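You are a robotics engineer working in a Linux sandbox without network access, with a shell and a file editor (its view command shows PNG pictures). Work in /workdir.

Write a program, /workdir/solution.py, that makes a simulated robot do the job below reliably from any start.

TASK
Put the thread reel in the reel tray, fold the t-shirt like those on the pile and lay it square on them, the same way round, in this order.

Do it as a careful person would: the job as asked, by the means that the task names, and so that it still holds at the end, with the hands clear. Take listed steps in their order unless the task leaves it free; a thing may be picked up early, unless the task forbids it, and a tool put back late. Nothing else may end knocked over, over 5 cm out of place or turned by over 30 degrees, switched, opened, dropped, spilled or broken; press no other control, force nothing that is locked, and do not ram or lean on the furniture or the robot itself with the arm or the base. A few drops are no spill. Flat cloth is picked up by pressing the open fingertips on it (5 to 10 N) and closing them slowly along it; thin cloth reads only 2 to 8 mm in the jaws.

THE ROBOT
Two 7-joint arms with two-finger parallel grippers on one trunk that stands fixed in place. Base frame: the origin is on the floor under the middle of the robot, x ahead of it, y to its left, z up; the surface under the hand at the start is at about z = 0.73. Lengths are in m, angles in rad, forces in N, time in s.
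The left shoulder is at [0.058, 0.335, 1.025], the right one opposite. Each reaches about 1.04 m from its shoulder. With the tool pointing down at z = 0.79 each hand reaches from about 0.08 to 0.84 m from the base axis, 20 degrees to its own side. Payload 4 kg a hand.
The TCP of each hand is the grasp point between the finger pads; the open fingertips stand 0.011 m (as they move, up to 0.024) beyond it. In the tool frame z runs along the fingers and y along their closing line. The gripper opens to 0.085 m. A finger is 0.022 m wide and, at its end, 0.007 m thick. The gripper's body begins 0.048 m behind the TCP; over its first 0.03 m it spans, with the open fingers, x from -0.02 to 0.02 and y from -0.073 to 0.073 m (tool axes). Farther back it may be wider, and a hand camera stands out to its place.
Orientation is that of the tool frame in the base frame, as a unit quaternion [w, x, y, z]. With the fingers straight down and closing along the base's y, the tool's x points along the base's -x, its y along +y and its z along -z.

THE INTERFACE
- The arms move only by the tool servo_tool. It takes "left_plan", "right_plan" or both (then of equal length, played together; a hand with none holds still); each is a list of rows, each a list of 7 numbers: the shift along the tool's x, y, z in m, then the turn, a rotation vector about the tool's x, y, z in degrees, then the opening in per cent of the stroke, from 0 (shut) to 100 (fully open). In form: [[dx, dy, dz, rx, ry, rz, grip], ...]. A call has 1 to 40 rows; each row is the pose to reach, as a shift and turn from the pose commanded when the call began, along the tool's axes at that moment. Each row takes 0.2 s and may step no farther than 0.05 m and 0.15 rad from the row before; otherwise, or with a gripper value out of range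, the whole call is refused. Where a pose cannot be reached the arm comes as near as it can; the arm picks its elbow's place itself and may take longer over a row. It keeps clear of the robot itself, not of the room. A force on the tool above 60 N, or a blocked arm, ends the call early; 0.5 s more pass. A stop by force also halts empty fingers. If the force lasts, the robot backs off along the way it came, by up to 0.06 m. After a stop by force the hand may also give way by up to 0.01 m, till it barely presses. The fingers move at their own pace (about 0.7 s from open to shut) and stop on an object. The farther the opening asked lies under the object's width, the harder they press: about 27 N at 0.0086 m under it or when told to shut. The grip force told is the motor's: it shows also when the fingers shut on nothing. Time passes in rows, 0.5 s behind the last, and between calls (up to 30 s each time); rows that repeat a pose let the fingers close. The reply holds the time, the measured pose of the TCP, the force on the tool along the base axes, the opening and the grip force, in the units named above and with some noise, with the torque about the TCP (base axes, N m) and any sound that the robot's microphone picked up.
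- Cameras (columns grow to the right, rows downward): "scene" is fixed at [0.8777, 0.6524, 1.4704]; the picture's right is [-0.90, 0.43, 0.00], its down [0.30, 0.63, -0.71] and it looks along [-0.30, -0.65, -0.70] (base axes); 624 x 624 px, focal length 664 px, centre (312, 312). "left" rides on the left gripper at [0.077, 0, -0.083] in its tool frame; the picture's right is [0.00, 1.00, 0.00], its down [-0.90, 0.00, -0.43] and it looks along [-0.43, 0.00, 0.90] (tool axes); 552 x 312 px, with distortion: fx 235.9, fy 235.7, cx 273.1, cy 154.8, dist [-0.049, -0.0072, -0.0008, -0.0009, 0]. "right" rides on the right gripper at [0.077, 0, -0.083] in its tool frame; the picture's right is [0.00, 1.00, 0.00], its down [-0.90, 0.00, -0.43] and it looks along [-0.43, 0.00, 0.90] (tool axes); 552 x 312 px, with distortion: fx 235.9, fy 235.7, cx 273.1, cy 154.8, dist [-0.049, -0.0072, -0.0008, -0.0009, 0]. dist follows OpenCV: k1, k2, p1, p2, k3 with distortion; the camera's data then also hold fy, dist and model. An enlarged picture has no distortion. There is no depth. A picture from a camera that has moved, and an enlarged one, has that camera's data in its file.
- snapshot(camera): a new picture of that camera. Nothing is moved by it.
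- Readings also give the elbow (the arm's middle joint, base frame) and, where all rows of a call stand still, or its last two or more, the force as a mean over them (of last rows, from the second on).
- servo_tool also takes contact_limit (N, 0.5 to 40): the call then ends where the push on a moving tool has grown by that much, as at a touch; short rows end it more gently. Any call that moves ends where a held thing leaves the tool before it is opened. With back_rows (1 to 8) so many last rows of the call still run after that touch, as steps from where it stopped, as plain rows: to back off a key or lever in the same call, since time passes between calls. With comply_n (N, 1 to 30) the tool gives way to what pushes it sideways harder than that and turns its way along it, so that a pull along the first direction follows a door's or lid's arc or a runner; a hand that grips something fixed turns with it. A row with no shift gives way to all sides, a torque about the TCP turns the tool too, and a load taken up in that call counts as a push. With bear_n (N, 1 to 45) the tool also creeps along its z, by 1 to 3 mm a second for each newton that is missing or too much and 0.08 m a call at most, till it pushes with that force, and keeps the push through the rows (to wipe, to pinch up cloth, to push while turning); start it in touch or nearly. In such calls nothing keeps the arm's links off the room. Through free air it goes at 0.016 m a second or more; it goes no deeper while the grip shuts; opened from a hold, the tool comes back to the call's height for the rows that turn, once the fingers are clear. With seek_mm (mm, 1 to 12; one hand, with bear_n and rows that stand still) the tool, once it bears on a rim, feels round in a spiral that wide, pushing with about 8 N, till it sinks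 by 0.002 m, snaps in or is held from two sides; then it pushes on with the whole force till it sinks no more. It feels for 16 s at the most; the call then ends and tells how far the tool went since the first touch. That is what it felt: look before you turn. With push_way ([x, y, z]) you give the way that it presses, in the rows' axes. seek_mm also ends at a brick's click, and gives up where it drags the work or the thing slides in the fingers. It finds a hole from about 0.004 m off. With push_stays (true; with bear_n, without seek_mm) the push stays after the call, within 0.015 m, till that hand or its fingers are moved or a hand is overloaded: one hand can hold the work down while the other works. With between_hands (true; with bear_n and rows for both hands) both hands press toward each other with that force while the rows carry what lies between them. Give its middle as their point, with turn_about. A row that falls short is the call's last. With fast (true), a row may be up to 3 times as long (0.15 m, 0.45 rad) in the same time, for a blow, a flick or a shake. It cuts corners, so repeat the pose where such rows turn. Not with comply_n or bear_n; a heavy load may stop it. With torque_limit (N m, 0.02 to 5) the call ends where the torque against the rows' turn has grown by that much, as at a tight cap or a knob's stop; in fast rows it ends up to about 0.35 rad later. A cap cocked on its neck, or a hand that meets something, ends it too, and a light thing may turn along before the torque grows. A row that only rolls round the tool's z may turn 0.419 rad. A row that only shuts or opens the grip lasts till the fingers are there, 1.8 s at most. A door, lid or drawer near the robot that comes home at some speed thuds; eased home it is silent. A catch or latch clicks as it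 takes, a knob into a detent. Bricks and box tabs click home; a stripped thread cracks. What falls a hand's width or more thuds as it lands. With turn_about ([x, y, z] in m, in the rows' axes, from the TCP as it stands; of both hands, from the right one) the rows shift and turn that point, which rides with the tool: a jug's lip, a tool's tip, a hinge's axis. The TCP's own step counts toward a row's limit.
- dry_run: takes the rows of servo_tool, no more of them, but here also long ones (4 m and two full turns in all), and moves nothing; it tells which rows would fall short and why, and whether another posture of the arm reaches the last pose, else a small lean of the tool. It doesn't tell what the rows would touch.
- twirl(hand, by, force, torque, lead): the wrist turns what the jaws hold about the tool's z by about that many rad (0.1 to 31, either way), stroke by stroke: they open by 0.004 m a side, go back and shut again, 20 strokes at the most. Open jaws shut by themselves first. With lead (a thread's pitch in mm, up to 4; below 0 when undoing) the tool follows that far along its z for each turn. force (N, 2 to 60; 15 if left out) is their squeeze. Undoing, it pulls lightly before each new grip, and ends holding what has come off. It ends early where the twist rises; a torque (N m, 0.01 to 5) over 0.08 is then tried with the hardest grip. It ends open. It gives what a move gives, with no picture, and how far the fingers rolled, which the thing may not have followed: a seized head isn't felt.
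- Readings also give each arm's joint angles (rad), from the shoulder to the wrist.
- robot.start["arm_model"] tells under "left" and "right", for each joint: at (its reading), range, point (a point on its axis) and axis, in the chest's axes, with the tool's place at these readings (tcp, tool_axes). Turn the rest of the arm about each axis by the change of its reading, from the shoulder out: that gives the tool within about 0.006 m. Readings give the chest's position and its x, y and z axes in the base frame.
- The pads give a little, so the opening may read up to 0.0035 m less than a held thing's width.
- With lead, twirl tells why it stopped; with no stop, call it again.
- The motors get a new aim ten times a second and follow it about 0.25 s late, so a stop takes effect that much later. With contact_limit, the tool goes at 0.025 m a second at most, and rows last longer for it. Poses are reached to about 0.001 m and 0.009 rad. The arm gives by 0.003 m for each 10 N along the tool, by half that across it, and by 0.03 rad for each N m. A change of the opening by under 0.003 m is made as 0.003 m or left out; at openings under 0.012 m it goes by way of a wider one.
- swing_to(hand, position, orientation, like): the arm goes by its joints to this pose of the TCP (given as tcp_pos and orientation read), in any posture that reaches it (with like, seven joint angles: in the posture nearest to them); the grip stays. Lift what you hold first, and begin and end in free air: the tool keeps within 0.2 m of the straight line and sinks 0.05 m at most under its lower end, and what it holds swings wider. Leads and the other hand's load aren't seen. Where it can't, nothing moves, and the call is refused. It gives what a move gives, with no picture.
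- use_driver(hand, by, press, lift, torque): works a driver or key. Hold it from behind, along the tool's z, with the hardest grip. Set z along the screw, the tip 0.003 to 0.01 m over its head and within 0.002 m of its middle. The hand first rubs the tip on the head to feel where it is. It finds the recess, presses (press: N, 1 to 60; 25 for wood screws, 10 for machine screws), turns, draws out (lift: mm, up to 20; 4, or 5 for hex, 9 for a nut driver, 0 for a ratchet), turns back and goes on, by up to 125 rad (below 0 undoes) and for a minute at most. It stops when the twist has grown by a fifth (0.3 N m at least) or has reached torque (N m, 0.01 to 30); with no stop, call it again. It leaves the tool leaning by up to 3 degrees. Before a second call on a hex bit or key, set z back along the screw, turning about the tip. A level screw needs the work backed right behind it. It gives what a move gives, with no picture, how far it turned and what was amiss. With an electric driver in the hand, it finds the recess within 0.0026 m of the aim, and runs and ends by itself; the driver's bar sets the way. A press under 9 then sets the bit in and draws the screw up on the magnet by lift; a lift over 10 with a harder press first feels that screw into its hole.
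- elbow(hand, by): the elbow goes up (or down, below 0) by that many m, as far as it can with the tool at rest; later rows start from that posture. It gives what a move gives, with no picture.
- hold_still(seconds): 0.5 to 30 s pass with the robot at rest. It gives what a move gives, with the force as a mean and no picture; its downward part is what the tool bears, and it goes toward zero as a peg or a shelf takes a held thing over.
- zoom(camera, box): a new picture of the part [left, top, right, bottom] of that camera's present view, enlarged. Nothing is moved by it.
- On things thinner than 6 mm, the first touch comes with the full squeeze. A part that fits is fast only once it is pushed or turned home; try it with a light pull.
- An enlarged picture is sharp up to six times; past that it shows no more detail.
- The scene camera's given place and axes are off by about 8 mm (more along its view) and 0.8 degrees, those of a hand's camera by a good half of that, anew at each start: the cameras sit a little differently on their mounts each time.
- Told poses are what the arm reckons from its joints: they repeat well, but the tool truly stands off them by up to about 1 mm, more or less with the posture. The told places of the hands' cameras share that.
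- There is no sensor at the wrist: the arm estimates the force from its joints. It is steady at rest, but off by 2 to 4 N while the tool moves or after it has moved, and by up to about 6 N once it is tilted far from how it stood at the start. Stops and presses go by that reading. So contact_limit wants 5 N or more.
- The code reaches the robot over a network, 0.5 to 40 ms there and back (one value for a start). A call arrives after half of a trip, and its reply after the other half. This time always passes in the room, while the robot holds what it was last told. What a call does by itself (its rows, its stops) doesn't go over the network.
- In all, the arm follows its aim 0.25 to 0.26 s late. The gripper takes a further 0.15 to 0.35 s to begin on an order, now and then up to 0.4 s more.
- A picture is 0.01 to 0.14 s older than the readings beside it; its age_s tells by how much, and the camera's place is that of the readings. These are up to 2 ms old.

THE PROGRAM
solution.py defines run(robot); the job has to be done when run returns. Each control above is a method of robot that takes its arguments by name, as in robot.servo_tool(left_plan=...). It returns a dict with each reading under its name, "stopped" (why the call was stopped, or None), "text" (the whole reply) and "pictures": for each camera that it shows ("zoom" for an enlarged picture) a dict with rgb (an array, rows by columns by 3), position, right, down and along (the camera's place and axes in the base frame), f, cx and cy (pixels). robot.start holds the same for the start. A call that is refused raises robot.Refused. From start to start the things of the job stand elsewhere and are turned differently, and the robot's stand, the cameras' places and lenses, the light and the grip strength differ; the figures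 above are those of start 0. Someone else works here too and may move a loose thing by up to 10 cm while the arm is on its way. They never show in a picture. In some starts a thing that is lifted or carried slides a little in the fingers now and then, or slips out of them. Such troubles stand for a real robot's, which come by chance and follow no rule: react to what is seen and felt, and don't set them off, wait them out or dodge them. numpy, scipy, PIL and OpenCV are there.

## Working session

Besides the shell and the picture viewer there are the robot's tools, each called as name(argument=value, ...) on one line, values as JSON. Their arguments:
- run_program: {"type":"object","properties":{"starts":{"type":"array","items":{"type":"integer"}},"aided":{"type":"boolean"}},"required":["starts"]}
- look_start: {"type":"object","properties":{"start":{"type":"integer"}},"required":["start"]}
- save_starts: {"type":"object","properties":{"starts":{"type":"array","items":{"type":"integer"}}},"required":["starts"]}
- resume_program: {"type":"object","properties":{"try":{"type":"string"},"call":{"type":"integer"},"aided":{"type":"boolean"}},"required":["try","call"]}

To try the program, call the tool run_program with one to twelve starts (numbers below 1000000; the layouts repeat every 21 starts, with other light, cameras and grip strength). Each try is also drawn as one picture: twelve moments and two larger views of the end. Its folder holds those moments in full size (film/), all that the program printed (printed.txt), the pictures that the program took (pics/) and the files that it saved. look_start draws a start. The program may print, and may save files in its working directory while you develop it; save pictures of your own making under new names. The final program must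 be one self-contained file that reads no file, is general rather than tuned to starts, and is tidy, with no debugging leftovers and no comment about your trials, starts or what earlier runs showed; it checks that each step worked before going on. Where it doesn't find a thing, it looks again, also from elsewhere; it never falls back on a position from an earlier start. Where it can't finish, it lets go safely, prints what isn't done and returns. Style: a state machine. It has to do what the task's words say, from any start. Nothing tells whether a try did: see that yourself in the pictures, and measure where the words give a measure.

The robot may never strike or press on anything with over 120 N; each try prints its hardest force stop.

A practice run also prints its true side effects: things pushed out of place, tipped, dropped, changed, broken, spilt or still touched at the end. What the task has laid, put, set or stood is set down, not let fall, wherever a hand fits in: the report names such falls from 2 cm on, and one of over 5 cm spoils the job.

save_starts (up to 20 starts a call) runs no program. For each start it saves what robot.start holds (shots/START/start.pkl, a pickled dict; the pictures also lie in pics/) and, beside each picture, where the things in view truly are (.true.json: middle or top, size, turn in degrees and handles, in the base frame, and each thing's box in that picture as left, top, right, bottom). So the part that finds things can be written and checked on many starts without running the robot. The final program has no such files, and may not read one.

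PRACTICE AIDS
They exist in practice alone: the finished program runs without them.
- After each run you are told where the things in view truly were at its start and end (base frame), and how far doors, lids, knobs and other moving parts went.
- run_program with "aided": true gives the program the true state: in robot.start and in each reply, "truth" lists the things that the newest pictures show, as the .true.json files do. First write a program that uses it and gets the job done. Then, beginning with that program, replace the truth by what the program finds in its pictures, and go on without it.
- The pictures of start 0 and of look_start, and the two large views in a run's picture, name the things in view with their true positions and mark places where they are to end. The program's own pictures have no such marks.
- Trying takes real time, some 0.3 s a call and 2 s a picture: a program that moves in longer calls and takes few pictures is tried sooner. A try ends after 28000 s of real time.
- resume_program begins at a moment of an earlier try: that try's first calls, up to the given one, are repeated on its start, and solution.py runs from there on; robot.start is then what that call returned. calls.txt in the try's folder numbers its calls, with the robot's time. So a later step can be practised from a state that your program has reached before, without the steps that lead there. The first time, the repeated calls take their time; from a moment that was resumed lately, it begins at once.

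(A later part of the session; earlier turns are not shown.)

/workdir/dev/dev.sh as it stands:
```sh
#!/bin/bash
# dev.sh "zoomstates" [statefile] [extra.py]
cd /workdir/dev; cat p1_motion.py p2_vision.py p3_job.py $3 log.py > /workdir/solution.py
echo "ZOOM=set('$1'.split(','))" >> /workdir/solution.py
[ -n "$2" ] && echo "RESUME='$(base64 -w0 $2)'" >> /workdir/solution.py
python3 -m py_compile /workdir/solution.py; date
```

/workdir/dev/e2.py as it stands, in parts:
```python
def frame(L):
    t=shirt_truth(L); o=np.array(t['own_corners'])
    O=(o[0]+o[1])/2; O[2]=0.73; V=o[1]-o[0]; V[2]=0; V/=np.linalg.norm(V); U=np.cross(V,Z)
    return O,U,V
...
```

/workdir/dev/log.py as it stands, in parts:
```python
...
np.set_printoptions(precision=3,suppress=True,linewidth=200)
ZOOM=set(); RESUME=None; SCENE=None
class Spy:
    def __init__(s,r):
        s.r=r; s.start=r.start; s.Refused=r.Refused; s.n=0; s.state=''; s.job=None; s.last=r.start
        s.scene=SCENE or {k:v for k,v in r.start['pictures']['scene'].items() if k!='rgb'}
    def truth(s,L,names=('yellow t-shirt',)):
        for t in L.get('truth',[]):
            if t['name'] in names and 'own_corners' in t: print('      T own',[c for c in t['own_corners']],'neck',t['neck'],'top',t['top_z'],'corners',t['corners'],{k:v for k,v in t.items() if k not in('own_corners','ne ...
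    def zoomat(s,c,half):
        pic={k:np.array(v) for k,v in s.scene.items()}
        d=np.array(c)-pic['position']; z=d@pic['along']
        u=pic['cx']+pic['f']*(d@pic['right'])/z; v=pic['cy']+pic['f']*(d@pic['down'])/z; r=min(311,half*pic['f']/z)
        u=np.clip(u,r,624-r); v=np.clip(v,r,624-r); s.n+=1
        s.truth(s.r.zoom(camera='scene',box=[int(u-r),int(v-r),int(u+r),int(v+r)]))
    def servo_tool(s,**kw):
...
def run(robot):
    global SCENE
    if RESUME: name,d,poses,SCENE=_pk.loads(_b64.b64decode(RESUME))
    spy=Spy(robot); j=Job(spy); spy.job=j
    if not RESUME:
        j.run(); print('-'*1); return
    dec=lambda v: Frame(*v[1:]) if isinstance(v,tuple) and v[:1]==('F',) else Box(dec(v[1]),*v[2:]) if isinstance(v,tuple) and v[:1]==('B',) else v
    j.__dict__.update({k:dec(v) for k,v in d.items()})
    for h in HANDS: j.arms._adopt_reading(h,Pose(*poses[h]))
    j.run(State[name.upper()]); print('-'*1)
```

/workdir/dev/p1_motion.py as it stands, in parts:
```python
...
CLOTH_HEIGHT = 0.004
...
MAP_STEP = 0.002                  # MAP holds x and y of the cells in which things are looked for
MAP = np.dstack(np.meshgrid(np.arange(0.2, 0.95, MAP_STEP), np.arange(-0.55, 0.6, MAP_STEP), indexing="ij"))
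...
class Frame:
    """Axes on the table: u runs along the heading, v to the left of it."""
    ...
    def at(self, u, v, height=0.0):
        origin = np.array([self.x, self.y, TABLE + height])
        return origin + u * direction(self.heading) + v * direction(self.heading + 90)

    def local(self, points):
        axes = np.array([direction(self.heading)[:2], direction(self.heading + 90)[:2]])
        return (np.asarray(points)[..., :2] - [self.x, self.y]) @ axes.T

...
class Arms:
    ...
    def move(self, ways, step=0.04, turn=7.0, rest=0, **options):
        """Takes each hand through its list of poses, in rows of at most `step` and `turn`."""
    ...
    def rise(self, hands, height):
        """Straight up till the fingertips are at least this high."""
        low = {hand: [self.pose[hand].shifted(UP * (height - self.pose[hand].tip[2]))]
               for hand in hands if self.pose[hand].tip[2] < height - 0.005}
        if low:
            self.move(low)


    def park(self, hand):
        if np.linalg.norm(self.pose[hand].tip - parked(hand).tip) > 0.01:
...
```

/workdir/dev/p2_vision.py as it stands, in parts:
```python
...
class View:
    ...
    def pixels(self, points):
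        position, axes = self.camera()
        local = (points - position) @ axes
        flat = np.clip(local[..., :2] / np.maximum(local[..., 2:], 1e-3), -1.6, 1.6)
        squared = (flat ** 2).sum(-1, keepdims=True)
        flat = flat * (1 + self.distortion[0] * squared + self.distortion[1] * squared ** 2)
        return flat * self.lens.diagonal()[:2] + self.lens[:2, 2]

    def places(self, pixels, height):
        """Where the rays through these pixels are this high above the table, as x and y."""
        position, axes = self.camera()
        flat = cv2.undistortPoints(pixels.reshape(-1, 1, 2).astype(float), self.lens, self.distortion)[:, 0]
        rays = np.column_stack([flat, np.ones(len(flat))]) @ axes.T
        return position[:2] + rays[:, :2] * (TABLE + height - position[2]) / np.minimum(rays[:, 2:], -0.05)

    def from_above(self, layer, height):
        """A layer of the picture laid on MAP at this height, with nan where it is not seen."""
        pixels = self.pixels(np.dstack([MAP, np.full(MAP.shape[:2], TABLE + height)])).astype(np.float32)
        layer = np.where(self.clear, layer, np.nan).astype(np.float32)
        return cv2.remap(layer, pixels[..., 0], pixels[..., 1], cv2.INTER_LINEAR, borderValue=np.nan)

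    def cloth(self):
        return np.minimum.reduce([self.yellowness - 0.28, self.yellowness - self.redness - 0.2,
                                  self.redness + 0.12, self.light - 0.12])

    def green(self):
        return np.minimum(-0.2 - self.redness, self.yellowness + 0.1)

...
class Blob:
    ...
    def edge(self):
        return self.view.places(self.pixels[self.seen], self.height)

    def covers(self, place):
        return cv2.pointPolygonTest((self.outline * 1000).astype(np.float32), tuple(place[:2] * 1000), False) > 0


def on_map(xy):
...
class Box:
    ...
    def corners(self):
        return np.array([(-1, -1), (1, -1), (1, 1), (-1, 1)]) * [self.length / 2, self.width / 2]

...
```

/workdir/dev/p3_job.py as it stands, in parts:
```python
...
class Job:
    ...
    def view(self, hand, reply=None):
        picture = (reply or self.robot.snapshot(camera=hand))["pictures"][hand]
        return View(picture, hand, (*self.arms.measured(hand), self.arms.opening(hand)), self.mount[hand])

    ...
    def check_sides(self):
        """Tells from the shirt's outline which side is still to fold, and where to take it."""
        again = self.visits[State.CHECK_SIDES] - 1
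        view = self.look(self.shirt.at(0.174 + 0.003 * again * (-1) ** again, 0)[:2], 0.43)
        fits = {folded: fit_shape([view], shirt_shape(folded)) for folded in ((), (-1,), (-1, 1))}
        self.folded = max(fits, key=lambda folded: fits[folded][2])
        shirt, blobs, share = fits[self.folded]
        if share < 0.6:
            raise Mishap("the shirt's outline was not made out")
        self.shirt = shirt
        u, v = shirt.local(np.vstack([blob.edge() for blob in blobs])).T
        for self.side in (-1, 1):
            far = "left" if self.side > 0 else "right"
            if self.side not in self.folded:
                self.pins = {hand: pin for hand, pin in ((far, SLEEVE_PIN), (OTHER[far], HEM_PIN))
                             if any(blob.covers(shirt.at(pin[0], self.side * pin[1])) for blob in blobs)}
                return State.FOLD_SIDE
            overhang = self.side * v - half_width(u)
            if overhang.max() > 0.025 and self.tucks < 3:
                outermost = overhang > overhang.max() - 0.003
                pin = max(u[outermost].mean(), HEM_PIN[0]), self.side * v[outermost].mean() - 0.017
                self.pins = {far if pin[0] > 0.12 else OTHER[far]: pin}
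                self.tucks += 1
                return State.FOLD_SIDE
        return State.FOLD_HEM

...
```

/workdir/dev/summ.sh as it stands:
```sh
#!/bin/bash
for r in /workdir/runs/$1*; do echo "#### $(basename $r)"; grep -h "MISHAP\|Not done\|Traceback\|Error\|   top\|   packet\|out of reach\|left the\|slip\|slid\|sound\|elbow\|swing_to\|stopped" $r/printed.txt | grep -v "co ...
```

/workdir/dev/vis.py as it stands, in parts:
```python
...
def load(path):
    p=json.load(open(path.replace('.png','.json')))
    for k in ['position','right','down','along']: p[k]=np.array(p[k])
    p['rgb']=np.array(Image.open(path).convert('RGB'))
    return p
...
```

```bash
cd /workdir && ls runs | tail -8; ls runs/015_start28/pics; cut -c1-260 runs/015_start28/printed.txt | sed -n 1,140p
```

```text
011_start7
012_start10
013_start10
014_start10
015_start21
015_start28
015_start29
015_start34
000_left.json
000_left.png
000_right.json
000_right.png
000_scene.json
000_scene.png
003_left.json
003_left.png
004_right.json
004_right.png
008_left.json
008_left.png
014_left.json
014_left.png
023_right.json
023_right.png
026_right.json
026_right.png
039_right.json
039_right.png
053_right.json
053_right.png
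069_right.json
069_right.png
071_right.json
071_right.png
080_right.json
080_right.png
082_right.json
082_right.png
084_right.json
084_right.png
092_zoom.json
092_zoom.png
094_zoom.json
094_zoom.png
097_zoom.json
097_zoom.png
104_right.json
104_right.png
105_zoom.json
105_zoom.png
== survey after call 0
[1] t=6 n27  | l [0.556 0.21  1.02 ] e0/0 F-0 o85.1 q0.5,0.2,0.2,1.8,0.1,0.8,-0.4 E1.44 | r [ 0.556 -0.21   1.02 ] e1/0 F1 o85.1 q0.2,0.2,-0.1,1.8,0.2,0.8,-0.5 E1.44
[2] snap left
[3] snap right
     share 1.00 [135, 134, 133, 133, 182, 205, 215, 188, 110] [133, 133, 134, 134, 181, 205, 216, 190, 110]
   shirt (0.445,0.160,0.7) pile (0.565,-0.187,10.1) 0.161x0.154 tray [ 0.761 -0.218] reel [0.654 0.389] True
== grasp_reel after call 3
[4] t=9 n6  | r [ 0.42  -0.389  0.95 ] e1/0 F1 o85.1 q-0.2,0.2,-0.0,1.9,0.0,1.1,0.2 E1.44
[5] t=11 n10  | l [0.668 0.39  0.805] e0/0 F0 o85.1 q-0.1,0.7,0.0,2.0,0.0,-0.2,-0.0 E1.35
[6] snap left
[7] t=13 n5  | l [0.669 0.389 0.745] e0/0 F0 o70.3 q-0.1,0.8,0.0,2.0,0.0,-0.4,-0.0 E1.31
[8] t=15 n3  | l [0.67  0.39  0.745] e1/0 F1 o31.1 q-0.1,0.8,0.0,2.0,0.1,-0.4,-0.0 E1.31
[9] t=16 n3  | l [0.669 0.39  0.805] e1/0 F0 o31.1 q-0.1,0.7,0.0,2.0,0.1,-0.2,-0.0 E1.35
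   reel [0.655 0.388] True tray [ 0.761 -0.218] left 38.0 None
== place_reel after call 9
[10] t=20 n20  | l [ 0.678 -0.153  0.805] e1/0 F0 o31.1 q0.7,0.9,-0.0,1.3,0.0,0.2,0.0 E1.27
[11] snap left
[12] t=22 n6  | l [ 0.773 -0.23   0.778] e3/0 F2 o31.1 q0.7,1.3,0.0,0.6,-0.0,0.6,0.0 E1.14
[13] t=24 n8 contact_limit stopped in row 8 (left hand): the force on the tool changed by as much as was asked; the commanded pose now lies on the row's line, as far along as the tool got stopped in row 8 (left hand): the force on the tool changed by as much a
[14] t=26 n3  | l [ 0.773 -0.229  0.752] e0/0 F1 o50.8 q0.7,1.3,0.0,0.6,0.0,0.5,0.0 E1.13
[15] t=27 n3  | l [ 0.773 -0.228  0.84 ] e1/0 F0 o50.8 q0.7,1.2,-0.0,0.6,0.0,0.6,0.0 E1.18
== check_reel after call 15
[16] t=32 n19  | l [0.422 0.392 0.95 ] e3/0 F1 o85.1 q-0.1,0.2,0.1,1.9,-0.0,1.1,0.2 E1.44
[17] t=34 n9  | r [ 0.688 -0.218  0.93 ] e2/0 F-1 o85.1 q0.2,0.6,0.0,1.5,0.1,0.6,-0.3 E1.38
[18] snap right
      T own [[0.447, 0.025, 0.732], [0.444, 0.294, 0.735], [0.713, 0.372, 0.733], [0.718, -0.046, 0.733]] neck [0.788, 0.164, 0.732] top 0.739 corners [[0.718, -0.046, 0.733], [0.713, 0.372, 0.733], [0.444, 0.294, 0.735], [0.447, 0.025, 0.732]] {'lies_open': 1
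   reel [ 0.761 -0.219] True tray [ 0.763 -0.218] left 38.0 None
== check_sides after call 18
[19] t=38 n12  | r [0.528 0.162 1.03 ] e3/0 F0 o85.1 q1.0,0.7,0.1,0.9,0.3,1.3,-1.0 E1.34
[20] snap right
      T own [[0.447, 0.025, 0.732], [0.444, 0.294, 0.735], [0.713, 0.372, 0.733], [0.718, -0.046, 0.733]] neck [0.788, 0.164, 0.732] top 0.739 corners [[0.718, -0.046, 0.733], [0.713, 0.372, 0.733], [0.444, 0.294, 0.735], [0.447, 0.025, 0.732]] {'lies_open': 1
     share 1.00 [119, 134, 133, 133, 177, 201, 214, 188, 109] [91, 133, 133, 134, 177, 202, 213, 188, 109]
     share 0.66
     share 0.33
   shirt (0.446,0.160,0.8) folded () next FOLD_SIDE -1 {'right': (0.257, 0.194)}
== fold_side after call 20
[21] t=41 n11  | r [ 0.705 -0.046  0.738] e1/0 F1 o32.5 q0.4,1.2,-0.1,0.6,0.0,1.2,-0.4 E1.16
[22] t=43 n7 bear_n  | r [ 0.705 -0.045  0.73 ] e7/0 F7 o32.5 q0.4,1.2,-0.1,0.6,0.0,1.2,-0.4 E1.16
[23] t=50 n10 bear_n  | r [ 0.706 -0.032  0.732] e2/0 F7 o2.4 q0.4,1.3,-0.1,0.6,0.0,1.2,-0.4 E1.16
[24] t=56 n20  | r [0.702 0.187 0.741] e5/0 F1 o2.4 q0.8,1.3,0.2,0.6,0.2,0.9,-0.9 E1.14
[25] t=57 n1  | r [0.701 0.188 0.742] e1/0 F1 o16.4 q0.9,1.3,0.2,0.6,0.2,0.9,-0.9 E1.14
[26] t=59 n6  | r [0.701 0.217 0.771] e1/0 F1 o16.4 q0.9,1.3,0.2,0.6,0.2,0.9,-0.9 E1.15
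[27] t=60 n2  | r [0.702 0.216 0.84 ] e1/1 F1 o16.4 q0.9,1.2,0.2,0.6,0.2,0.9,-0.9 E1.19
== check_sides after call 27
[28] t=62 n8  | r [0.53  0.163 1.031] e2/0 F0 o85.1 q1.1,0.7,0.2,0.9,0.2,1.3,-1.0 E1.34
[29] snap right
      T own [[0.449, 0.084, 0.736], [0.445, 0.293, 0.733], [0.713, 0.371, 0.732], [0.713, 0.204, 0.739]] neck [0.788, 0.166, 0.732] top 0.752 corners [[0.78, 0.088, 0.735], [0.713, 0.371, 0.732], [0.445, 0.293, 0.733], [0.452, 0.067, 0.738]] {'lies_open': 0.82
     share 0.71
     share 0.89 [135, 135, 134, 133, 176, 200, 212, 187, 107] [90, 88, 83, 80, 78, 77, 77, 77, 77]
     share 0.56
   shirt (0.447,0.157,1.5) folded (-1,) next FOLD_SIDE 1 {'left': (0.257, 0.194), 'right': (0.016, 0.1165)}
== fold_side after call 29
[30] t=65 n10  | l [0.7   0.374 0.735] e3/0 F0 o32.5 q-0.1,1.1,0.1,1.0,-0.1,1.1,0.1 E1.22 | r [0.459 0.291 0.738] e1/0 F1 o31.5 q1.0,1.2,0.0,0.6,-0.0,1.2,-1.0 E1.16
[31] t=67 n7 bear_n  | l [0.701 0.374 0.73 ] e7/0 F7 o32.5 q-0.1,1.1,0.1,1.0,-0.1,1.1,0.2 E1.22 | r [0.46  0.292 0.734] e4/0 F7 o31.8 q1.0,1.3,0.0,0.6,-0.0,1.2,-1.0 E1.16
[32] t=75 n10 bear_n  | l [0.702 0.36  0.732] e1/0 F8 o2.1 q-0.0,1.1,0.1,1.0,-0.1,1.1,0.1 E1.22 | r [0.461 0.28  0.733] e2/0 F8 o2.8 q1.0,1.2,0.0,0.7,-0.0,1.1,-1.0 E1.17
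[33] t=80 n20  | l [0.704 0.137 0.74 ] e7/0 F1 o2.1 q0.4,1.3,-0.1,0.6,0.4,1.4,-0.6 E1.15 | r [0.462 0.173 0.741] e6/1 F-1 o2.1 q0.7,1.0,-0.2,1.4,-0.2,0.6,-0.6 E1.27
[34] t=82 n1  | l [0.704 0.138 0.74 ] e0/0 F1 o16.1 q0.4,1.3,-0.1,0.6,0.4,1.4,-0.6 E1.15 | r [0.462 0.173 0.741] e0/0 F-2 o16.1 q0.7,1.0,-0.2,1.4,-0.2,0.6,-0.6 E1.27
[35] t=83 n6  | l [0.704 0.11  0.769] e1/0 F-0 o16.1 q0.5,1.2,-0.1,0.6,0.4,1.4,-0.6 E1.17 | r [0.463 0.145 0.77 ] e0/0 F-1 o16.1 q0.6,0.9,-0.2,1.5,-0.2,0.6,-0.6 E1.30
[36] t=85 n2  | l [0.704 0.11  0.839] e1/0 F1 o16.1 q0.4,1.1,-0.4,0.6,0.7,1.5,-0.7 E1.20 | r [0.463 0.146 0.84 ] e1/0 F1 o16.1 q0.6,0.8,-0.2,1.4,-0.2,0.8,-0.6 E1.33
== check_sides after call 36
[37] t=88 n11  | l [0.42 0.39 0.95] e1/0 F0 o85.1 q-0.7,0.3,-0.7,1.8,0.2,1.1,-0.0 E1.43
[38] t=90 n7  | r [0.538 0.161 1.031] e1/0 F0 o85.1 q1.0,0.7,0.2,0.9,0.3,1.3,-1.0 E1.34
[39] snap right
      T own [[0.442, 0.076, 0.736], [0.453, 0.17, 0.745], [0.715, 0.117, 0.745], [0.71, 0.175, 0.74]] neck [0.785, 0.142, 0.732] top 0.758 corners [[0.775, 0.062, 0.734], [0.78, 0.221, 0.734], [0.447, 0.216, 0.743], [0.445, 0.057, 0.735]] {'lies_open': 0.59}
     share 0.48
     share 0.35
     share 0.80 [69, 73, 74, 76, 78, 79, 79, 79, 79] [71, 90, 89, 87, 85, 84, 85, 85, 85]
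   shirt (0.445,0.151,-1.0) folded (-1, 1) next FOLD_HEM 1 {'left': (0.257, 0.194), 'right': (0.016, 0.1165)}
== fold_hem after call 39
[40] t=93 n10  | l [0.466 0.303 0.89 ] e0/0 F0 o36.4 q-0.4,0.4,-0.5,1.9,0.0,0.8,-1.0 E1.42 | r [ 0.463 -0.002  0.89 ] e1/0 F3 o35.7 q0.8,0.5,0.2,1.7,-0.2,0.8,-1.5 E1.39
[41] t=94 n6  | l [0.45  0.213 0.746] e2/0 F2 o36.4 q-0.1,0.7,-0.3,2.1,0.2,0.3,-1.4 E1.36 | r [0.449 0.091 0.746] e1/0 F0 o35.7 q0.9,0.8,0.1,1.6,-0.3,0.6,-1.6 E1.31
[42] t=96 n7 bear_n  | l [0.45  0.212 0.738] e9/0 F2 o36.4 q-0.0,0.7,-0.3,2.1,0.2,0.3,-1.4 E1.35 | r [0.45  0.093 0.733] e14/0 F7 o36.4 q0.9,0.9,0.1,1.6,-0.3,0.6,-1.6 E1.30
[43] t=104 n10 bear_n  | l [0.465 0.203 0.733] e5/0 F7 o3.5 q-0.0,0.7,-0.3,2.0,0.2,0.3,-1.4 E1.34 | r [0.464 0.101 0.732] e1/0 F7 o2.4 q0.9,0.9,0.1,1.5,-0.3,0.6,-1.6 E1.29
[44] t=106 n10  | l [0.345 0.205 0.746] e4/0 F2 o3.5 q0.0,0.6,-0.3,2.3,0.1,0.2,-1.4 E1.38 | r [0.344 0.101 0.747] e3/0 F0 o2.4 q1.0,0.8,0.1,1.8,-0.4,0.5,-1.7 E1.33
[45] t=112 n23  | l [0.635 0.201 0.753] e1/0 F2 o3.5 q0.0,1.3,-0.3,0.7,0.1,1.6,-1.2 E1.16 | r [0.633 0.094 0.754] e2/0 F0 o2.4 q0.5,1.2,0.1,0.6,-0.4,1.3,-1.4 E1.16
[46] t=113 n1  | l [0.635 0.201 0.754] e1/0 F2 o17.5 q0.0,1.3,-0.3,0.7,0.1,1.6,-1.2 E1.16 | r [0.633 0.094 0.754] e2/0 F0 o18.5 q0.5,1.2,0.1,0.6,-0.4,1.3,-1.4 E1.16
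[47] t=114 n6  | l [0.66  0.2   0.788] e1/0 F1 o17.5 q0.0,1.2,-0.3,0.6,0.1,1.6,-1.2 E1.17 | r [0.658 0.094 0.788] e2/0 F-0 o18.5 q0.5,1.2,0.1,0.6,-0.4,1.2,-1.4 E1.18
[48] t=115 n2  | l [0.66 0.2  0.84] e1/0 F1 o17.5 q0.0,1.1,-0.3,0.6,0.1,1.6,-1.2 E1.20 | r [0.658 0.094 0.841] e2/0 F1 o18.5 q0.5,1.1,0.1,0.6,-0.4,1.3,-1.4 E1.21
== check_packet after call 48
[49] t=118 n9  | l [0.418 0.389 0.95 ] e2/0 F2 o85.1 q-0.7,0.3,-0.7,1.9,0.2,1.1,-0.1 E1.43
[50] t=121 n14  | r [ 0.49  -0.188  0.93 ] e2/0 F2 o85.1 q0.6,0.2,0.2,2.1,0.3,0.5,-0.7 E1.44
[51] snap right
      T own [[0.66, 0.076, 0.751], [0.65, 0.167, 0.734], [0.606, 0.122, 0.744], [0.597, 0.182, 0.737]] neck [0.672, 0.152, 0.732] top 0.763 corners [[0.66, 0.062, 0.747], [0.664, 0.231, 0.733], [0.501, 0.221, 0.746], [0.509, 0.066, 0.746]] {'lies_open': 0.31}
[52] t=124 n10  | r [0.511 0.148 0.931] e1/0 F1 o85.1 q1.1,0.7,0.1,1.2,0.3,1.0,-1.1 E1.34
[53] snap right
      T own [[0.66, 0.076, 0.751], [0.65, 0.167, 0.734], [0.606, 0.122, 0.744], [0.597, 0.182, 0.737]] neck [0.672, 0.152, 0.732] top 0.763 corners [[0.66, 0.062, 0.747], [0.664, 0.231, 0.733], [0.501, 0.221, 0.746], [0.509, 0.066, 0.746]] {'lies_open': 0.31}
   packet (0.585,0.146,2.5) 0.166x0.166 pile (0.563,-0.186,9.7) 0.162x0.152
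== turn_packet after call 53
[54] t=129 n24  | r [0.531 0.143 0.841] e1/0 F-1 o85.1 q0.6,1.1,-0.7,0.7,0.6,1.4,2.2 E1.22
[55] t=131 n3  | r [0.532 0.143 0.731] e1/0 F2 o85.1 q0.6,1.2,-0.6,0.8,0.6,1.2,2.1 E1.17
[56] t=132 n5 bear_n  | r [0.532 0.143 0.728] e2/0 F3 o85.1 q0.6,1.2,-0.6,0.8,0.6,1.2,2.1 E1.17
[57] t=140 n37 bear_n  | r [0.603 0.044 0.725] e3/0 F5 o85.8 q0.6,1.1,0.1,0.9,-0.1,1.1,-0.7 E1.20
[58] t=141 n3  | r [0.603 0.044 0.837] e3/0 F1 o85.1 q0.6,1.0,0.1,0.8,-0.1,1.3,-0.7 E1.25
== check_packet after call 58
[59] t=143 n8  | r [ 0.49  -0.186  0.93 ] e1/0 F-0 o85.1 q0.7,0.2,0.3,2.1,0.3,0.5,-0.7 E1.44
[60] snap right
      T own [[0.483, 0.118, 0.748], [0.486, 0.028, 0.734], [0.532, 0.068, 0.744], [0.536, 0.008, 0.737]] neck [0.463, 0.043, 0.732] top 0.762 corners [[0.633, 0.115, 0.745], [0.486, 0.132, 0.747], [0.466, -0.037, 0.733], [0.63, -0.036, 0.746]] {'lies_open': 0.
[61] t=146 n7  | r [0.477 0.05  0.93 ] e0/0 F2 o85.1 q1.1,0.5,0.2,1.6,0.4,0.8,-1.1 E1.40
[62] snap right
      T own [[0.483, 0.118, 0.748], [0.486, 0.028, 0.734], [0.532, 0.068, 0.744], [0.536, 0.008, 0.737]] neck [0.463, 0.043, 0.732] top 0.762 corners [[0.633, 0.115, 0.745], [0.486, 0.132, 0.747], [0.466, -0.037, 0.733], [0.63, -0.036, 0.746]] {'lies_open': 0.
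[63] t=147 n4  | r [0.46  0.042 1.021] e1/0 F1 o85.1 q1.1,0.4,0.2,1.5,0.3,1.0,-1.1 E1.42
[64] snap right
      T own [[0.483, 0.118, 0.748], [0.486, 0.028, 0.734], [0.532, 0.068, 0.744], [0.536, 0.008, 0.737]] neck [0.463, 0.043, 0.732] top 0.762 corners [[0.633, 0.115, 0.745], [0.486, 0.132, 0.747], [0.466, -0.037, 0.733], [0.63, -0.036, 0.746]] {'lies_open': 0.
   packet (0.549,0.042,-182.5) 0.171x0.165 pile (0.563,-0.186,9.6) 0.162x0.152
== lift_packet after call 64
[65] t=149 n7  | l [0.499 0.204 0.89 ] e0/0 F1 o47.9 q-0.4,0.4,-0.6,2.0,-0.0,0.5,-0.8 E1.41 | r [ 0.494 -0.115  0.89 ] e0/0 F1 o47.9 q0.4,0.4,0.1,2.0,-0.4,0.5,-0.7 E1.42
[66] t=150 n5  | l [0.486 0.121 0.745] e1/0 F1 o47.9 q0.0,0.7,-0.4,2.1,0.0,0.0,-1.0 E1.34 | r [ 0.48  -0.029  0.746] e1/0 F2 o47.9 q0.4,0.7,-0.1,2.0,-0.5,0.0,-0.8 E1.34
[67] t=152 n7 bear_n  | l [0.488 0.118 0.738] e8/0 F6 o47.9 q0.1,0.7,-0.3,2.1,0.0,0.0,-1.0 E1.34 | r [ 0.482 -0.027  0.739] e8/0 F3 o47.9 q0.4,0.7,-0.2,2.0,-0.5,0.0,-0.8 E1.34
[68] t=160 n10 bear_n  | l [0.5   0.103 0.734] e2/0 F8 o7.3 q0.1,0.8,-0.3,2.1,0.0,0.0,-1.0 E1.33 | r [ 0.495 -0.014  0.735] e2/0 F7 o6.3 q0.5,0.8,-0.1,2.0,-0.5,0.0,-0.8 E1.33
[69] t=163 n15  | l [0.579 0.104 0.936] e4/0 F2 o6.6 q0.0,0.7,-0.4,1.2,-0.0,1.3,-1.0 E1.34 | r [ 0.573 -0.022  0.935] e5/0 F-1 o5.9 q0.4,0.7,0.1,1.1,-0.4,1.3,-1.0 E1.34
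      T own [[0.576, 0.105, 0.951], [0.561, 0.023, 0.928], [0.6, 0.065, 0.908], [0.594, 0.009, 0.894]] neck [0.546, 0.037, 0.94] top 0.96 corners [[0.636, -0.032, 0.821], [0.632, 0.12, 0.831], [0.541, 0.084, 0.948], [0.536, -0.01, 0.947]] {'lies_open': 0.14}
== lay_packet after call 70
[71] t=167 n17  | l [ 0.423 -0.145  0.941] e2/0 F1 o6.6 q0.5,0.7,-0.4,1.3,-0.1,1.1,-1.6 E1.35 | r [ 0.444 -0.27   0.94 ] e1/0 F-0 o5.9 q0.0,0.4,0.1,1.6,-0.3,1.3,-0.3 E1.41
      T own [[0.422, -0.144, 0.956], [0.422, -0.229, 0.934], [0.45, -0.179, 0.91], [0.455, -0.236, 0.897]] neck [0.405, -0.217, 0.947] top 0.964 corners [[0.506, -0.268, 0.824], [0.473, -0.12, 0.834], [0.392, -0.172, 0.956], [0.406, -0.265, 0.956]] {'lies_open
[73] t=172 n23  | l [ 0.587 -0.118  0.793] e1/1 F2 o6.6 q0.4,1.2,-0.3,0.7,-0.1,1.3,-1.4 E1.19 | r [ 0.609 -0.242  0.793] e1/0 F1 o5.9 q0.1,1.0,0.1,1.0,-0.3,1.5,-0.4 E1.23
      T own [[0.587, -0.117, 0.808], [0.588, -0.202, 0.797], [0.588, -0.157, 0.774], [0.582, -0.215, 0.781]] neck [0.571, -0.19, 0.806] top 0.816 corners [[0.625, -0.255, 0.78], [0.607, -0.091, 0.788], [0.489, -0.11, 0.782], [0.511, -0.27, 0.778]] {'lies_open'
[75] t=174 n1  | l [ 0.587 -0.117  0.793] e1/1 F3 o24.8 q0.4,1.2,-0.3,0.7,-0.1,1.3,-1.4 E1.19 | r [ 0.609 -0.242  0.793] e1/0 F-1 o24.8 q0.1,1.0,0.1,1.0,-0.3,1.5,-0.4 E1.23
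[76] t=176 n7  | l [ 0.627 -0.111  0.822] e0/0 F1 o24.8 q0.4,1.2,-0.3,0.6,-0.1,1.3,-1.4 E1.19 | r [ 0.649 -0.235  0.823] e1/0 F0 o24.8 q0.1,1.1,0.1,0.7,-0.3,1.7,-0.5 E1.20
[77] t=177 n1  | l [ 0.626 -0.111  0.839] e1/0 F1 o24.8 q0.4,1.2,-0.3,0.6,-0.1,1.3,-1.4 E1.20 | r [ 0.648 -0.235  0.84 ] e0/0 F1 o24.8 q0.0,1.1,0.1,0.6,-0.3,1.7,-0.5 E1.21
== check_pile after call 77
[78] t=180 n14  | l [0.421 0.391 0.95 ] e1/0 F3 o85.1 q-0.6,0.3,-0.5,1.8,0.1,1.1,0.0 E1.43
[79] t=183 n9  | r [ 0.49  -0.185  0.931] e1/0 F0 o85.1 q0.7,0.2,0.3,2.1,0.3,0.5,-0.7 E1.44
[80] snap right
      T own [[0.643, -0.106, 0.791], [0.639, -0.188, 0.786], [0.588, -0.157, 0.776], [0.581, -0.215, 0.784]] neck [0.651, -0.179, 0.78] top 0.803 corners [[0.655, -0.248, 0.782], [0.642, -0.088, 0.78], [0.489, -0.109, 0.779], [0.509, -0.269, 0.787]] {'lies_ope
      T own [[0.643, -0.106, 0.791], [0.639, -0.188, 0.786], [0.588, -0.157, 0.776], [0.581, -0.215, 0.784]] neck [0.651, -0.179, 0.78] top 0.803 corners [[0.655, -0.248, 0.782], [0.642, -0.088, 0.78], [0.489, -0.109, 0.779], [0.509, -0.269, 0.787]] {'lies_ope
   top [0.006 0.003] -0.6 0.169x0.169 extent [-0.081 -0.085] [0.099 0.09 ] over 0.016
--------------------------------------------------------------------------------------------------------------------------------------------------------------------------------------------------------------------------------------------------------------------
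```

View /workdir/runs/015_start28/pics/026_right.png

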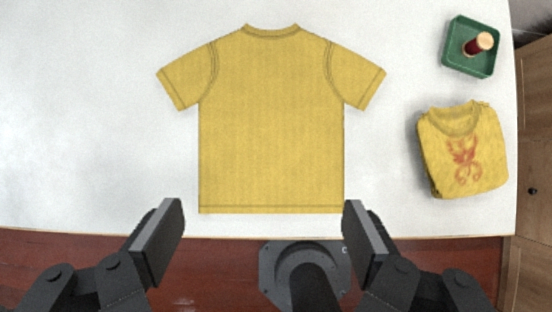

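```bash
cd /workdir && ls runs/015_start28; grep '^      T' runs/015_start28/printed.txt | tail -1; cat runs/015_start28/*.txt | grep -v '^\[\|^ \|^==' | tail -30 | cut -c1-400
```

```text
calls.txt
film
film.png
pics
printed.txt
solution.py
state_000_survey.pkl
state_003_grasp_reel.pkl
state_009_place_reel.pkl
state_015_check_reel.pkl
state_018_check_sides.pkl
state_020_fold_side.pkl
state_027_check_sides.pkl
state_029_fold_side.pkl
state_036_check_sides.pkl
state_039_fold_hem.pkl
state_048_check_packet.pkl
state_053_turn_packet.pkl
state_058_check_packet.pkl
state_064_lift_packet.pkl
state_070_lay_packet.pkl
state_077_check_pile.pkl
      T own [[0.643, -0.106, 0.791], [0.639, -0.188, 0.786], [0.588, -0.157, 0.776], [0.581, -0.215, 0.784]] neck [0.651, -0.179, 0.78] top 0.803 corners [[0.655, -0.248, 0.782], [0.642, -0.088, 0.78], [0.489, -0.109, 0.779], [0.509, -0.269, 0.787]] {'lies_open': 0.29}
53 124.0 s snapshot
54 129.4 s servo_tool
55 130.6 s servo_tool
56 132.1 s servo_tool
57 140.0 s servo_tool
58 141.2 s servo_tool
59 143.4 s servo_tool
60 143.4 s snapshot
61 145.5 s servo_tool
62 145.6 s snapshot
63 146.9 s servo_tool
64 146.9 s snapshot
65 148.9 s servo_tool
66 150.5 s servo_tool
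67 152.4 s servo_tool
68 159.8 s servo_tool
69 163.3 s servo_tool
70 163.3 s zoom
71 167.3 s servo_tool
72 167.3 s zoom
73 172.5 s servo_tool
74 172.5 s zoom
75 173.9 s servo_tool
76 175.8 s servo_tool
77 176.7 s servo_tool
78 180.1 s servo_tool
79 182.6 s servo_tool
80 182.6 s snapshot
81 182.7 s zoom
----------------------------------------------------------------------------------------------------------------------------------------------------------------------------------------------------------------------------------------------------------------------------------------------------------------------------------------------------------------------------------------------------------------
```

```bash
cd /workdir && cat dev/truth.py; ls shots | head -30 | tr '\n' ' '; python3 -c "
import json
for t in json.load(open('shots/7/pics/000_scene.true.json')) if isinstance(json.load(open('shots/7/pics/000_scene.true.json')),list) else json.load(open('shots/7/pics/000_scene.true.json')).values(): print(t)
" 2>&1 | cut -c1-900
```

```text
import json,glob,numpy as np
def truth(s):
    T={}
    for f in sorted(glob.glob(f'/workdir/shots/{s}/pics/*.true.json')):
        for t in json.load(open(f))['things']:
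            n=t['name']
            if n.startswith('folded'): n='pile' if t['centre'][2]>0.75 else 'pile2'
            T[n]=t
    return T
0 1 10 11 12 13 14 15 16 17 18 19 2 3 4 5 6 7 8 9 0.0
[{'name': 'thread reel', 'centre': [0.655, 0.389, 0.751], 'size': [0.032, 0.032, 0.042], 'yaw': 171.0, 'tilt': 0, 'foot_top_z': [0.73, 0.772], 'box': [225, 543, 261, 600]}, {'name': 'reel tray', 'top': [0.763, -0.219, 0.734], 'size': [0.094, 0.094], 'yaw': -106.0}, {'name': 'yellow t-shirt', 'centre': [0.628, 0.162, 0.732], 'corners': [[0.717, -0.046, 0.733], [0.713, 0.372, 0.733], [0.444, 0.294, 0.735], [0.447, 0.025, 0.732]], 'top_z': 0.739, 'own_corners': [[0.447, 0.025, 0.732], [0.444, 0.294, 0.735], [0.713, 0.372, 0.733], [0.717, -0.046, 0.733]], 'lies_open': 1.0, 'neck': [0.788, 0.164, 0.732], 'box': [102, 323, 429, 581]}, {'name': 'folded yellow t-shirt', 'centre': [0.568, -0.185, 0.76], 'size': [0.163, 0.178, 0.02], 'yaw': -78.0, 'tilt': 0, 'foot_top_z': [0.75, 0.77], 'box': [210, 222, 329, 288]}, {'name': 'folded yellow t-shirt', 'centre': [0.568, -0.188, 0.74], 'size': [0.163, 
```

```bash
cd /workdir/dev && python3 - <<'E'
import re
p=open('p2_vision.py').read()
p=p.replace('''    def covers(self, place):
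        return cv2.pointPolygonTest((self.outline * 1000).astype(np.float32), tuple(place[:2] * 1000), False) > 0

''','')
p=p.replace('''    def green(self):
''','''    def shows_bare(self, place):
        """Whether the picture shows that no cloth lies at a place. It does not where the place is hidden."""
        cell = ((place[:2] - MAP[0, 0]) / MAP_STEP).round().astype(int)
        return on_map(place[:2]) and self.from_above(self.cloth(), CLOTH_HEIGHT)[tuple(cell)] < 0

    def green(self):
''')
p=p.replace('''        return self.view.places(self.pixels[self.seen], self.height)


def on_map''','''        return self.view.places(self.pixels[self.seen], self.height)


def on_map''')
open('p2_vision.py','w').write(p)
p=open('p3_job.py').read()
p=p.replace("if any(blob.covers(shirt.at(pin[0], self.side * pin[1])) for blob in blobs)}","if not view.shows_bare(shirt.at(pin[0], self.side * pin[1]))}")
p=p.replace("self.shirt.at(0.174 + 0.003","self.shirt.at(0.162 + 0.003")
p=p.replace("overhang.max() > 0.025 and","overhang.max() > 0.04 and")
open('p3_job.py','w').write(p)
p=open('p1_motion.py').read()
p=p.replace("            self.move(low)\n\n\n","            self.move(low)\n\n")
open('p1_motion.py','w').write(p)
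p=open('log.py').read()
p=p.replace("ZOOM=set(); RESUME","""import builtins as _bi
_lf=open('log.txt','a')
def print(*a): _bi.print(*a,file=_lf,flush=True)
ZOOM=set(); RESUME""")
p=p.replace("""        for t in L.get('truth',[]):
""","""        for t in L.get('truth',[]):
            if t['name'].startswith('folded') and t['centre'][2]>0.75: s.pile=t
        for t in L.get('truth',[]):
            if s.state=='check_pile' and t['name'] in names and 'own_corners' in t and s.pile:
                F=Frame(*s.pile['centre'][:2],(s.pile['yaw']+45)%90-45); c=F.local(np.array(t['corners']))*1000
                c=c[np.argsort(np.arctan2(c[:,1],c[:,0]))]
                print('   JUDGE corners(89,81)',c.round().astype(int).tolist(),'mid',c.mean(0).round(),'neck',(F.local(np.array(t['neck']))*1000).round(),'top',t['top_z'],'pile est',(F.local(s.job.pile.centre)*1000).round(),'%.1f'%(s.job.pile.frame.heading-F.heading))
""")
p=p.replace("s.job=None; s.last=r.start","s.job=None; s.last=r.start; s.pile=None")
p=p.replace("j.run(); print('-'*1); return","j.run(); return").replace("; print('-'*1)","")
open('log.py','w').write(p)
open('summ.sh','w').write('''#!/bin/bash
for r in /workdir/runs/$1*; do echo "#### $(basename $r) $(grep -o 't=[0-9]*' $r/log.txt | tail -1)"; grep -h "MISHAP\\|Not done\\|Traceback\\|Error\\|   top\\|   packet\\|out of reach\\|left the\\|slip\\|slid\\|sound\\|elbow\\|swing_to\\|stopped" $r/log.txt $r/printed.txt | grep -v "contact_limit stopped" | cut -c1-${2:-200}; echo "   states: $(grep '^==' $r/log.txt | awk '{print $2}' | sed 's/_reel/R/;s/check_sides/cs/;s/fold_side/fs/;s/check_packet/cp/' | tr '\\n' ' ')"; grep JUDGE $r/log.txt | tail -1; done
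''')
E
grep -n "covers" p*.py | grep -v p3_v2; sed -n '/def edge/,/def on_map/p' p2_vision.py; ./dev.sh ""
```

```text
p2_vision.py:144:    """The frame in which a shape best covers the cloth seen, to a few mm and degrees."""
    def edge(self):
        return self.view.places(self.pixels[self.seen], self.height)


def on_map(xy):
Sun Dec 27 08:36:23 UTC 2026
```

run_program(starts=[31,40,24,35,23,33,39,25], aided=true)

```text
start 31: the program ran to its end; ended at 210 s after 84 calls; force stops 0; side effects: none; picture: runs/016_start31/film.png
truly, at the start (base frame, m): thread reel middle [0.555, 0.255, 0.751], turned -90.0 degrees; reel tray top [0.736, -0.347, 0.734], turned -69.0 degrees; yellow t-shirt middle [0.62, -0.037, 0.732], its own corners (two of the hem, then the upper outer ends) [[0.437, -0.171, 0.732], [0.438, 0.098, 0.735], [0.708, 0.172, 0.733], [0.707, -0.246, 0.733]], the middle of its top edge [0.78, -0.037, 0.732], 100% lying open; folded yellow t-shirt middle [0.476, -0.368, 0.76], turned -90.0 degrees; folded yellow t-shirt middle [0.473, -0.378, 0.74], turned -92.0 degrees; reel tray middle [0.736, -0.347, 0.741], turned -69.0 degrees
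truly, at the end (base frame, m): thread reel middle [0.738, -0.347, 0.755], turned -143.0 degrees; reel tray top [0.736, -0.347, 0.734], turned -69.0 degrees; yellow t-shirt middle [0.484, -0.365, 0.781], its own corners (two of the hem, then the upper outer ends) [[0.577, -0.357, 0.779], [0.571, -0.397, 0.778], [0.496, -0.332, 0.781], [0.486, -0.397, 0.783]], the middle of its top edge [0.559, -0.375, 0.778], 28% lying open; folded yellow t-shirt middle [0.476, -0.368, 0.76], turned -90.0 degrees; folded yellow t-shirt middle [0.473, -0.378, 0.74], turned -92.0 degrees; reel tray middle [0.736, -0.347, 0.741], turned -69.0 degrees

start 40: the program ran to its end; ended at 178 s after 76 calls; force stops 0; side effects: none; picture: runs/016_start40/film.png
truly, at the start (base frame, m): thread reel middle [0.543, 0.332, 0.751], turned 78.0 degrees; reel tray top [0.672, -0.291, 0.734], turned -55.0 degrees; yellow t-shirt middle [0.56, 0.075, 0.732], its own corners (two of the hem, then the upper outer ends) [[0.389, -0.074, 0.732], [0.367, 0.194, 0.735], [0.63, 0.291, 0.733], [0.664, -0.126, 0.733]], the middle of its top edge [0.72, 0.088, 0.732], 100% lying open; folded yellow t-shirt middle [0.439, -0.241, 0.76], turned -85.0 degrees; folded yellow t-shirt middle [0.439, -0.248, 0.74], turned -88.0 degrees; reel tray middle [0.672, -0.291, 0.741], turned -55.0 degrees
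truly, at the end (base frame, m): thread reel middle [0.673, -0.291, 0.755], turned 29.0 degrees; reel tray top [0.672, -0.291, 0.734], turned -55.0 degrees; yellow t-shirt middle [0.444, -0.243, 0.781], its own corners (two of the hem, then the upper outer ends) [[0.528, -0.212, 0.795], [0.523, -0.254, 0.779], [0.462, -0.208, 0.78], [0.454, -0.272, 0.783]], the middle of its top edge [0.52, -0.233, 0.781], 28% lying open; folded yellow t-shirt middle [0.439, -0.241, 0.76], turned -85.0 degrees; folded yellow t-shirt middle [0.439, -0.248, 0.74], turned -88.0 degrees; reel tray middle [0.672, -0.291, 0.741], turned -55.0 degrees

start 24: the program ran to its end; ended at 246 s after 119 calls; force stops 0; side effects: none; picture: runs/016_start24/film.png
truly, at the start (base frame, m): thread reel middle [0.547, 0.367, 0.751], turned -118.0 degrees; reel tray top [0.728, -0.158, 0.734], turned -81.0 degrees; yellow t-shirt middle [0.588, 0.131, 0.732], its own corners (two of the hem, then the upper outer ends) [[0.422, -0.023, 0.732], [0.392, 0.245, 0.735], [0.652, 0.349, 0.733], [0.698, -0.067, 0.733]], the middle of its top edge [0.747, 0.149, 0.732], 100% lying open; folded yellow t-shirt middle [0.5, -0.235, 0.76], turned -101.0 degrees; folded yellow t-shirt middle [0.495, -0.25, 0.74], turned -104.0 degrees; reel tray middle [0.728, -0.158, 0.741], turned -81.0 degrees
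truly, at the end (base frame, m): thread reel middle [0.727, -0.158, 0.755], turned -158.0 degrees; reel tray top [0.728, -0.158, 0.734], turned -81.0 degrees; yellow t-shirt middle [0.512, -0.231, 0.781], its own corners (two of the hem, then the upper outer ends) [[0.6, -0.241, 0.776], [0.576, -0.274, 0.779], [0.54, -0.202, 0.78], [0.512, -0.261, 0.784]], the middle of its top edge [0.587, -0.264, 0.776], 28% lying open; folded yellow t-shirt middle [0.5, -0.235, 0.76], turned -101.0 degrees; folded yellow t-shirt middle [0.495, -0.25, 0.74], turned -104.0 degrees

start 35: the program ran to its end; ended at 183 s after 76 calls; force stops 0; side effects: none; picture: runs/016_start35/film.png
truly, at the start (base frame, m): thread reel middle [0.576, 0.181, 0.751], turned -9.0 degrees; reel tray top [0.758, -0.311, 0.734], turned -85.0 degrees; yellow t-shirt middle [0.616, -0.01, 0.732], its own corners (two of the hem, then the upper outer ends) [[0.433, -0.145, 0.732], [0.434, 0.124, 0.735], [0.704, 0.199, 0.733], [0.703, -0.219, 0.733]], the middle of its top edge [0.776, -0.01, 0.732], 100% lying open; folded yellow t-shirt middle [0.558, -0.322, 0.76], turned -79.0 degrees; folded yellow t-shirt middle [0.558, -0.325, 0.74], turned -82.0 degrees; reel tray middle [0.758, -0.311, 0.741], turned -85.0 degrees
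truly, at the end (base frame, m): thread reel middle [0.758, -0.311, 0.755], turned -53.0 degrees; reel tray top [0.758, -0.311, 0.734], turned -85.0 degrees; yellow t-shirt middle [0.556, -0.324, 0.781], its own corners (two of the hem, then the upper outer ends) [[0.645, -0.291, 0.782], [0.649, -0.33, 0.78], [0.561, -0.289, 0.779], [0.561, -0.357, 0.783]], the middle of its top edge [0.628, -0.314, 0.776], 29% lying open; folded yellow t-shirt middle [0.558, -0.322, 0.76], turned -79.0 degrees; folded yellow t-shirt middle [0.558, -0.325, 0.74], turned -82.0 degrees; reel tray middle [0.758, -0.311, 0.741], turned -85.0 degrees

start 23: the program ran to its end; ended at 178 s after 76 calls; force stops 0; side effects: none; picture: runs/016_start23/film.png
truly, at the start (base frame, m): thread reel middle [0.719, 0.209, 0.751], turned -9.0 degrees; reel tray top [0.732, -0.276, 0.734], turned -101.0 degrees; yellow t-shirt middle [0.567, 0.022, 0.732], its own corners (two of the hem, then the upper outer ends) [[0.39, -0.119, 0.732], [0.38, 0.15, 0.735], [0.647, 0.234, 0.733], [0.662, -0.184, 0.733]], the middle of its top edge [0.727, 0.028, 0.732], 100% lying open; folded yellow t-shirt middle [0.495, -0.325, 0.76], turned -85.0 degrees; folded yellow t-shirt middle [0.495, -0.331, 0.74], turned -88.0 degrees; reel tray middle [0.732, -0.276, 0.741], turned -101.0 degrees
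truly, at the end (base frame, m): thread reel middle [0.73, -0.277, 0.755], turned -44.0 degrees; reel tray top [0.732, -0.276, 0.734], turned -101.0 degrees; yellow t-shirt middle [0.498, -0.326, 0.781], its own corners (two of the hem, then the upper outer ends) [[0.581, -0.296, 0.779], [0.583, -0.344, 0.78], [0.508, -0.284, 0.781], [0.508, -0.354, 0.782]], the middle of its top edge [0.572, -0.334, 0.776], 29% lying open; folded yellow t-shirt middle [0.495, -0.325, 0.76], turned -85.0 degrees; folded yellow t-shirt middle [0.495, -0.331, 0.74], turned -88.0 degrees; reel tray middle [0.732, -0.276, 0.741], turned -101.0 degrees

start 33: the program ran to its end; ended at 265 s after 131 calls; force stops 0; side effects: none; picture: runs/016_start33/film.png
truly, at the start (base frame, m): thread reel middle [0.697, 0.264, 0.751], turned -77.0 degrees; reel tray top [0.765, -0.259, 0.734], turned -57.0 degrees; yellow t-shirt middle [0.558, 0.01, 0.732], its own corners (two of the hem, then the upper outer ends) [[0.379, -0.13, 0.732], [0.372, 0.139, 0.735], [0.639, 0.222, 0.733], [0.651, -0.196, 0.733]], the middle of its top edge [0.718, 0.015, 0.732], 100% lying open; folded yellow t-shirt middle [0.554, -0.326, 0.76], turned -95.0 degrees; folded yellow t-shirt middle [0.55, -0.339, 0.74], turned -97.0 degrees; reel tray middle [0.765, -0.259, 0.741], turned -57.0 degrees
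truly, at the end (base frame, m): thread reel middle [0.766, -0.261, 0.755], turned -116.0 degrees; reel tray top [0.765, -0.259, 0.734], turned -57.0 degrees; yellow t-shirt middle [0.57, -0.321, 0.781], its own corners (two of the hem, then the upper outer ends) [[0.654, -0.322, 0.79], [0.637, -0.352, 0.779], [0.598, -0.291, 0.78], [0.57, -0.356, 0.784]], the middle of its top edge [0.649, -0.351, 0.778], 27% lying open; folded yellow t-shirt middle [0.554, -0.326, 0.76], turned -95.0 degrees; folded yellow t-shirt middle [0.55, -0.339, 0.74], turned -97.0 degrees; reel tray middle [0.765, -0.259, 0.741], turned -57.0 degrees

start 39: the program ran to its end; ended at 176 s after 76 calls; force stops 0; side effects: none; picture: runs/016_start39/film.png
truly, at the start (base frame, m): thread reel middle [0.514, 0.198, 0.751], turned -167.0 degrees; reel tray top [0.761, -0.265, 0.734], turned -76.0 degrees; yellow t-shirt middle [0.559, 0.017, 0.732], its own corners (two of the hem, then the upper outer ends) [[0.387, -0.13, 0.732], [0.367, 0.138, 0.735], [0.631, 0.232, 0.733], [0.661, -0.185, 0.733]], the middle of its top edge [0.719, 0.029, 0.732], 100% lying open; folded yellow t-shirt middle [0.544, -0.329, 0.76], turned -105.0 degrees; folded yellow t-shirt middle [0.539, -0.344, 0.74], turned -107.0 degrees; reel tray middle [0.761, -0.265, 0.741], turned -76.0 degrees
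truly, at the end (base frame, m): thread reel middle [0.759, -0.266, 0.755], turned 150.0 degrees; reel tray top [0.761, -0.265, 0.734], turned -76.0 degrees; yellow t-shirt middle [0.552, -0.322, 0.781], its own corners (two of the hem, then the upper outer ends) [[0.637, -0.337, 0.777], [0.616, -0.363, 0.78], [0.584, -0.299, 0.78], [0.545, -0.357, 0.784]], the middle of its top edge [0.624, -0.361, 0.782], 28% lying open; folded yellow t-shirt middle [0.544, -0.329, 0.76], turned -105.0 degrees; folded yellow t-shirt middle [0.539, -0.344, 0.74], turned -107.0 degrees; reel tray middle [0.761, -0.265, 0.741], turned -76.0 degrees

start 25: the program ran to its end; ended at 167 s after 77 calls; force stops 0; side effects: none; picture: runs/016_start25/film.png
truly, at the start (base frame, m): thread reel middle [0.728, 0.343, 0.751], turned -120.0 degrees; reel tray top [0.761, -0.196, 0.734], turned -68.0 degrees; yellow t-shirt middle [0.553, 0.117, 0.732], its own corners (two of the hem, then the upper outer ends) [[0.368, -0.015, 0.732], [0.373, 0.254, 0.735], [0.644, 0.324, 0.733], [0.637, -0.094, 0.733]], the middle of its top edge [0.713, 0.114, 0.732], 100% lying open; folded yellow t-shirt middle [0.49, -0.229, 0.76], turned -90.0 degrees; folded yellow t-shirt middle [0.487, -0.239, 0.74], turned -92.0 degrees
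truly, at the end (base frame, m): thread reel middle [0.761, -0.196, 0.755], turned -158.0 degrees; reel tray top [0.761, -0.196, 0.734], turned -68.0 degrees; yellow t-shirt middle [0.49, -0.23, 0.781], its own corners (two of the hem, then the upper outer ends) [[0.583, -0.215, 0.779], [0.568, -0.25, 0.779], [0.508, -0.197, 0.78], [0.493, -0.267, 0.784]], the middle of its top edge [0.568, -0.233, 0.779], 28% lying open; folded yellow t-shirt middle [0.49, -0.229, 0.76], turned -90.0 degrees; folded yellow t-shirt middle [0.487, -0.239, 0.74], turned -92.0 degrees; reel tray middle [0.761, -0.196, 0.741], turned -68.0 degrees
```

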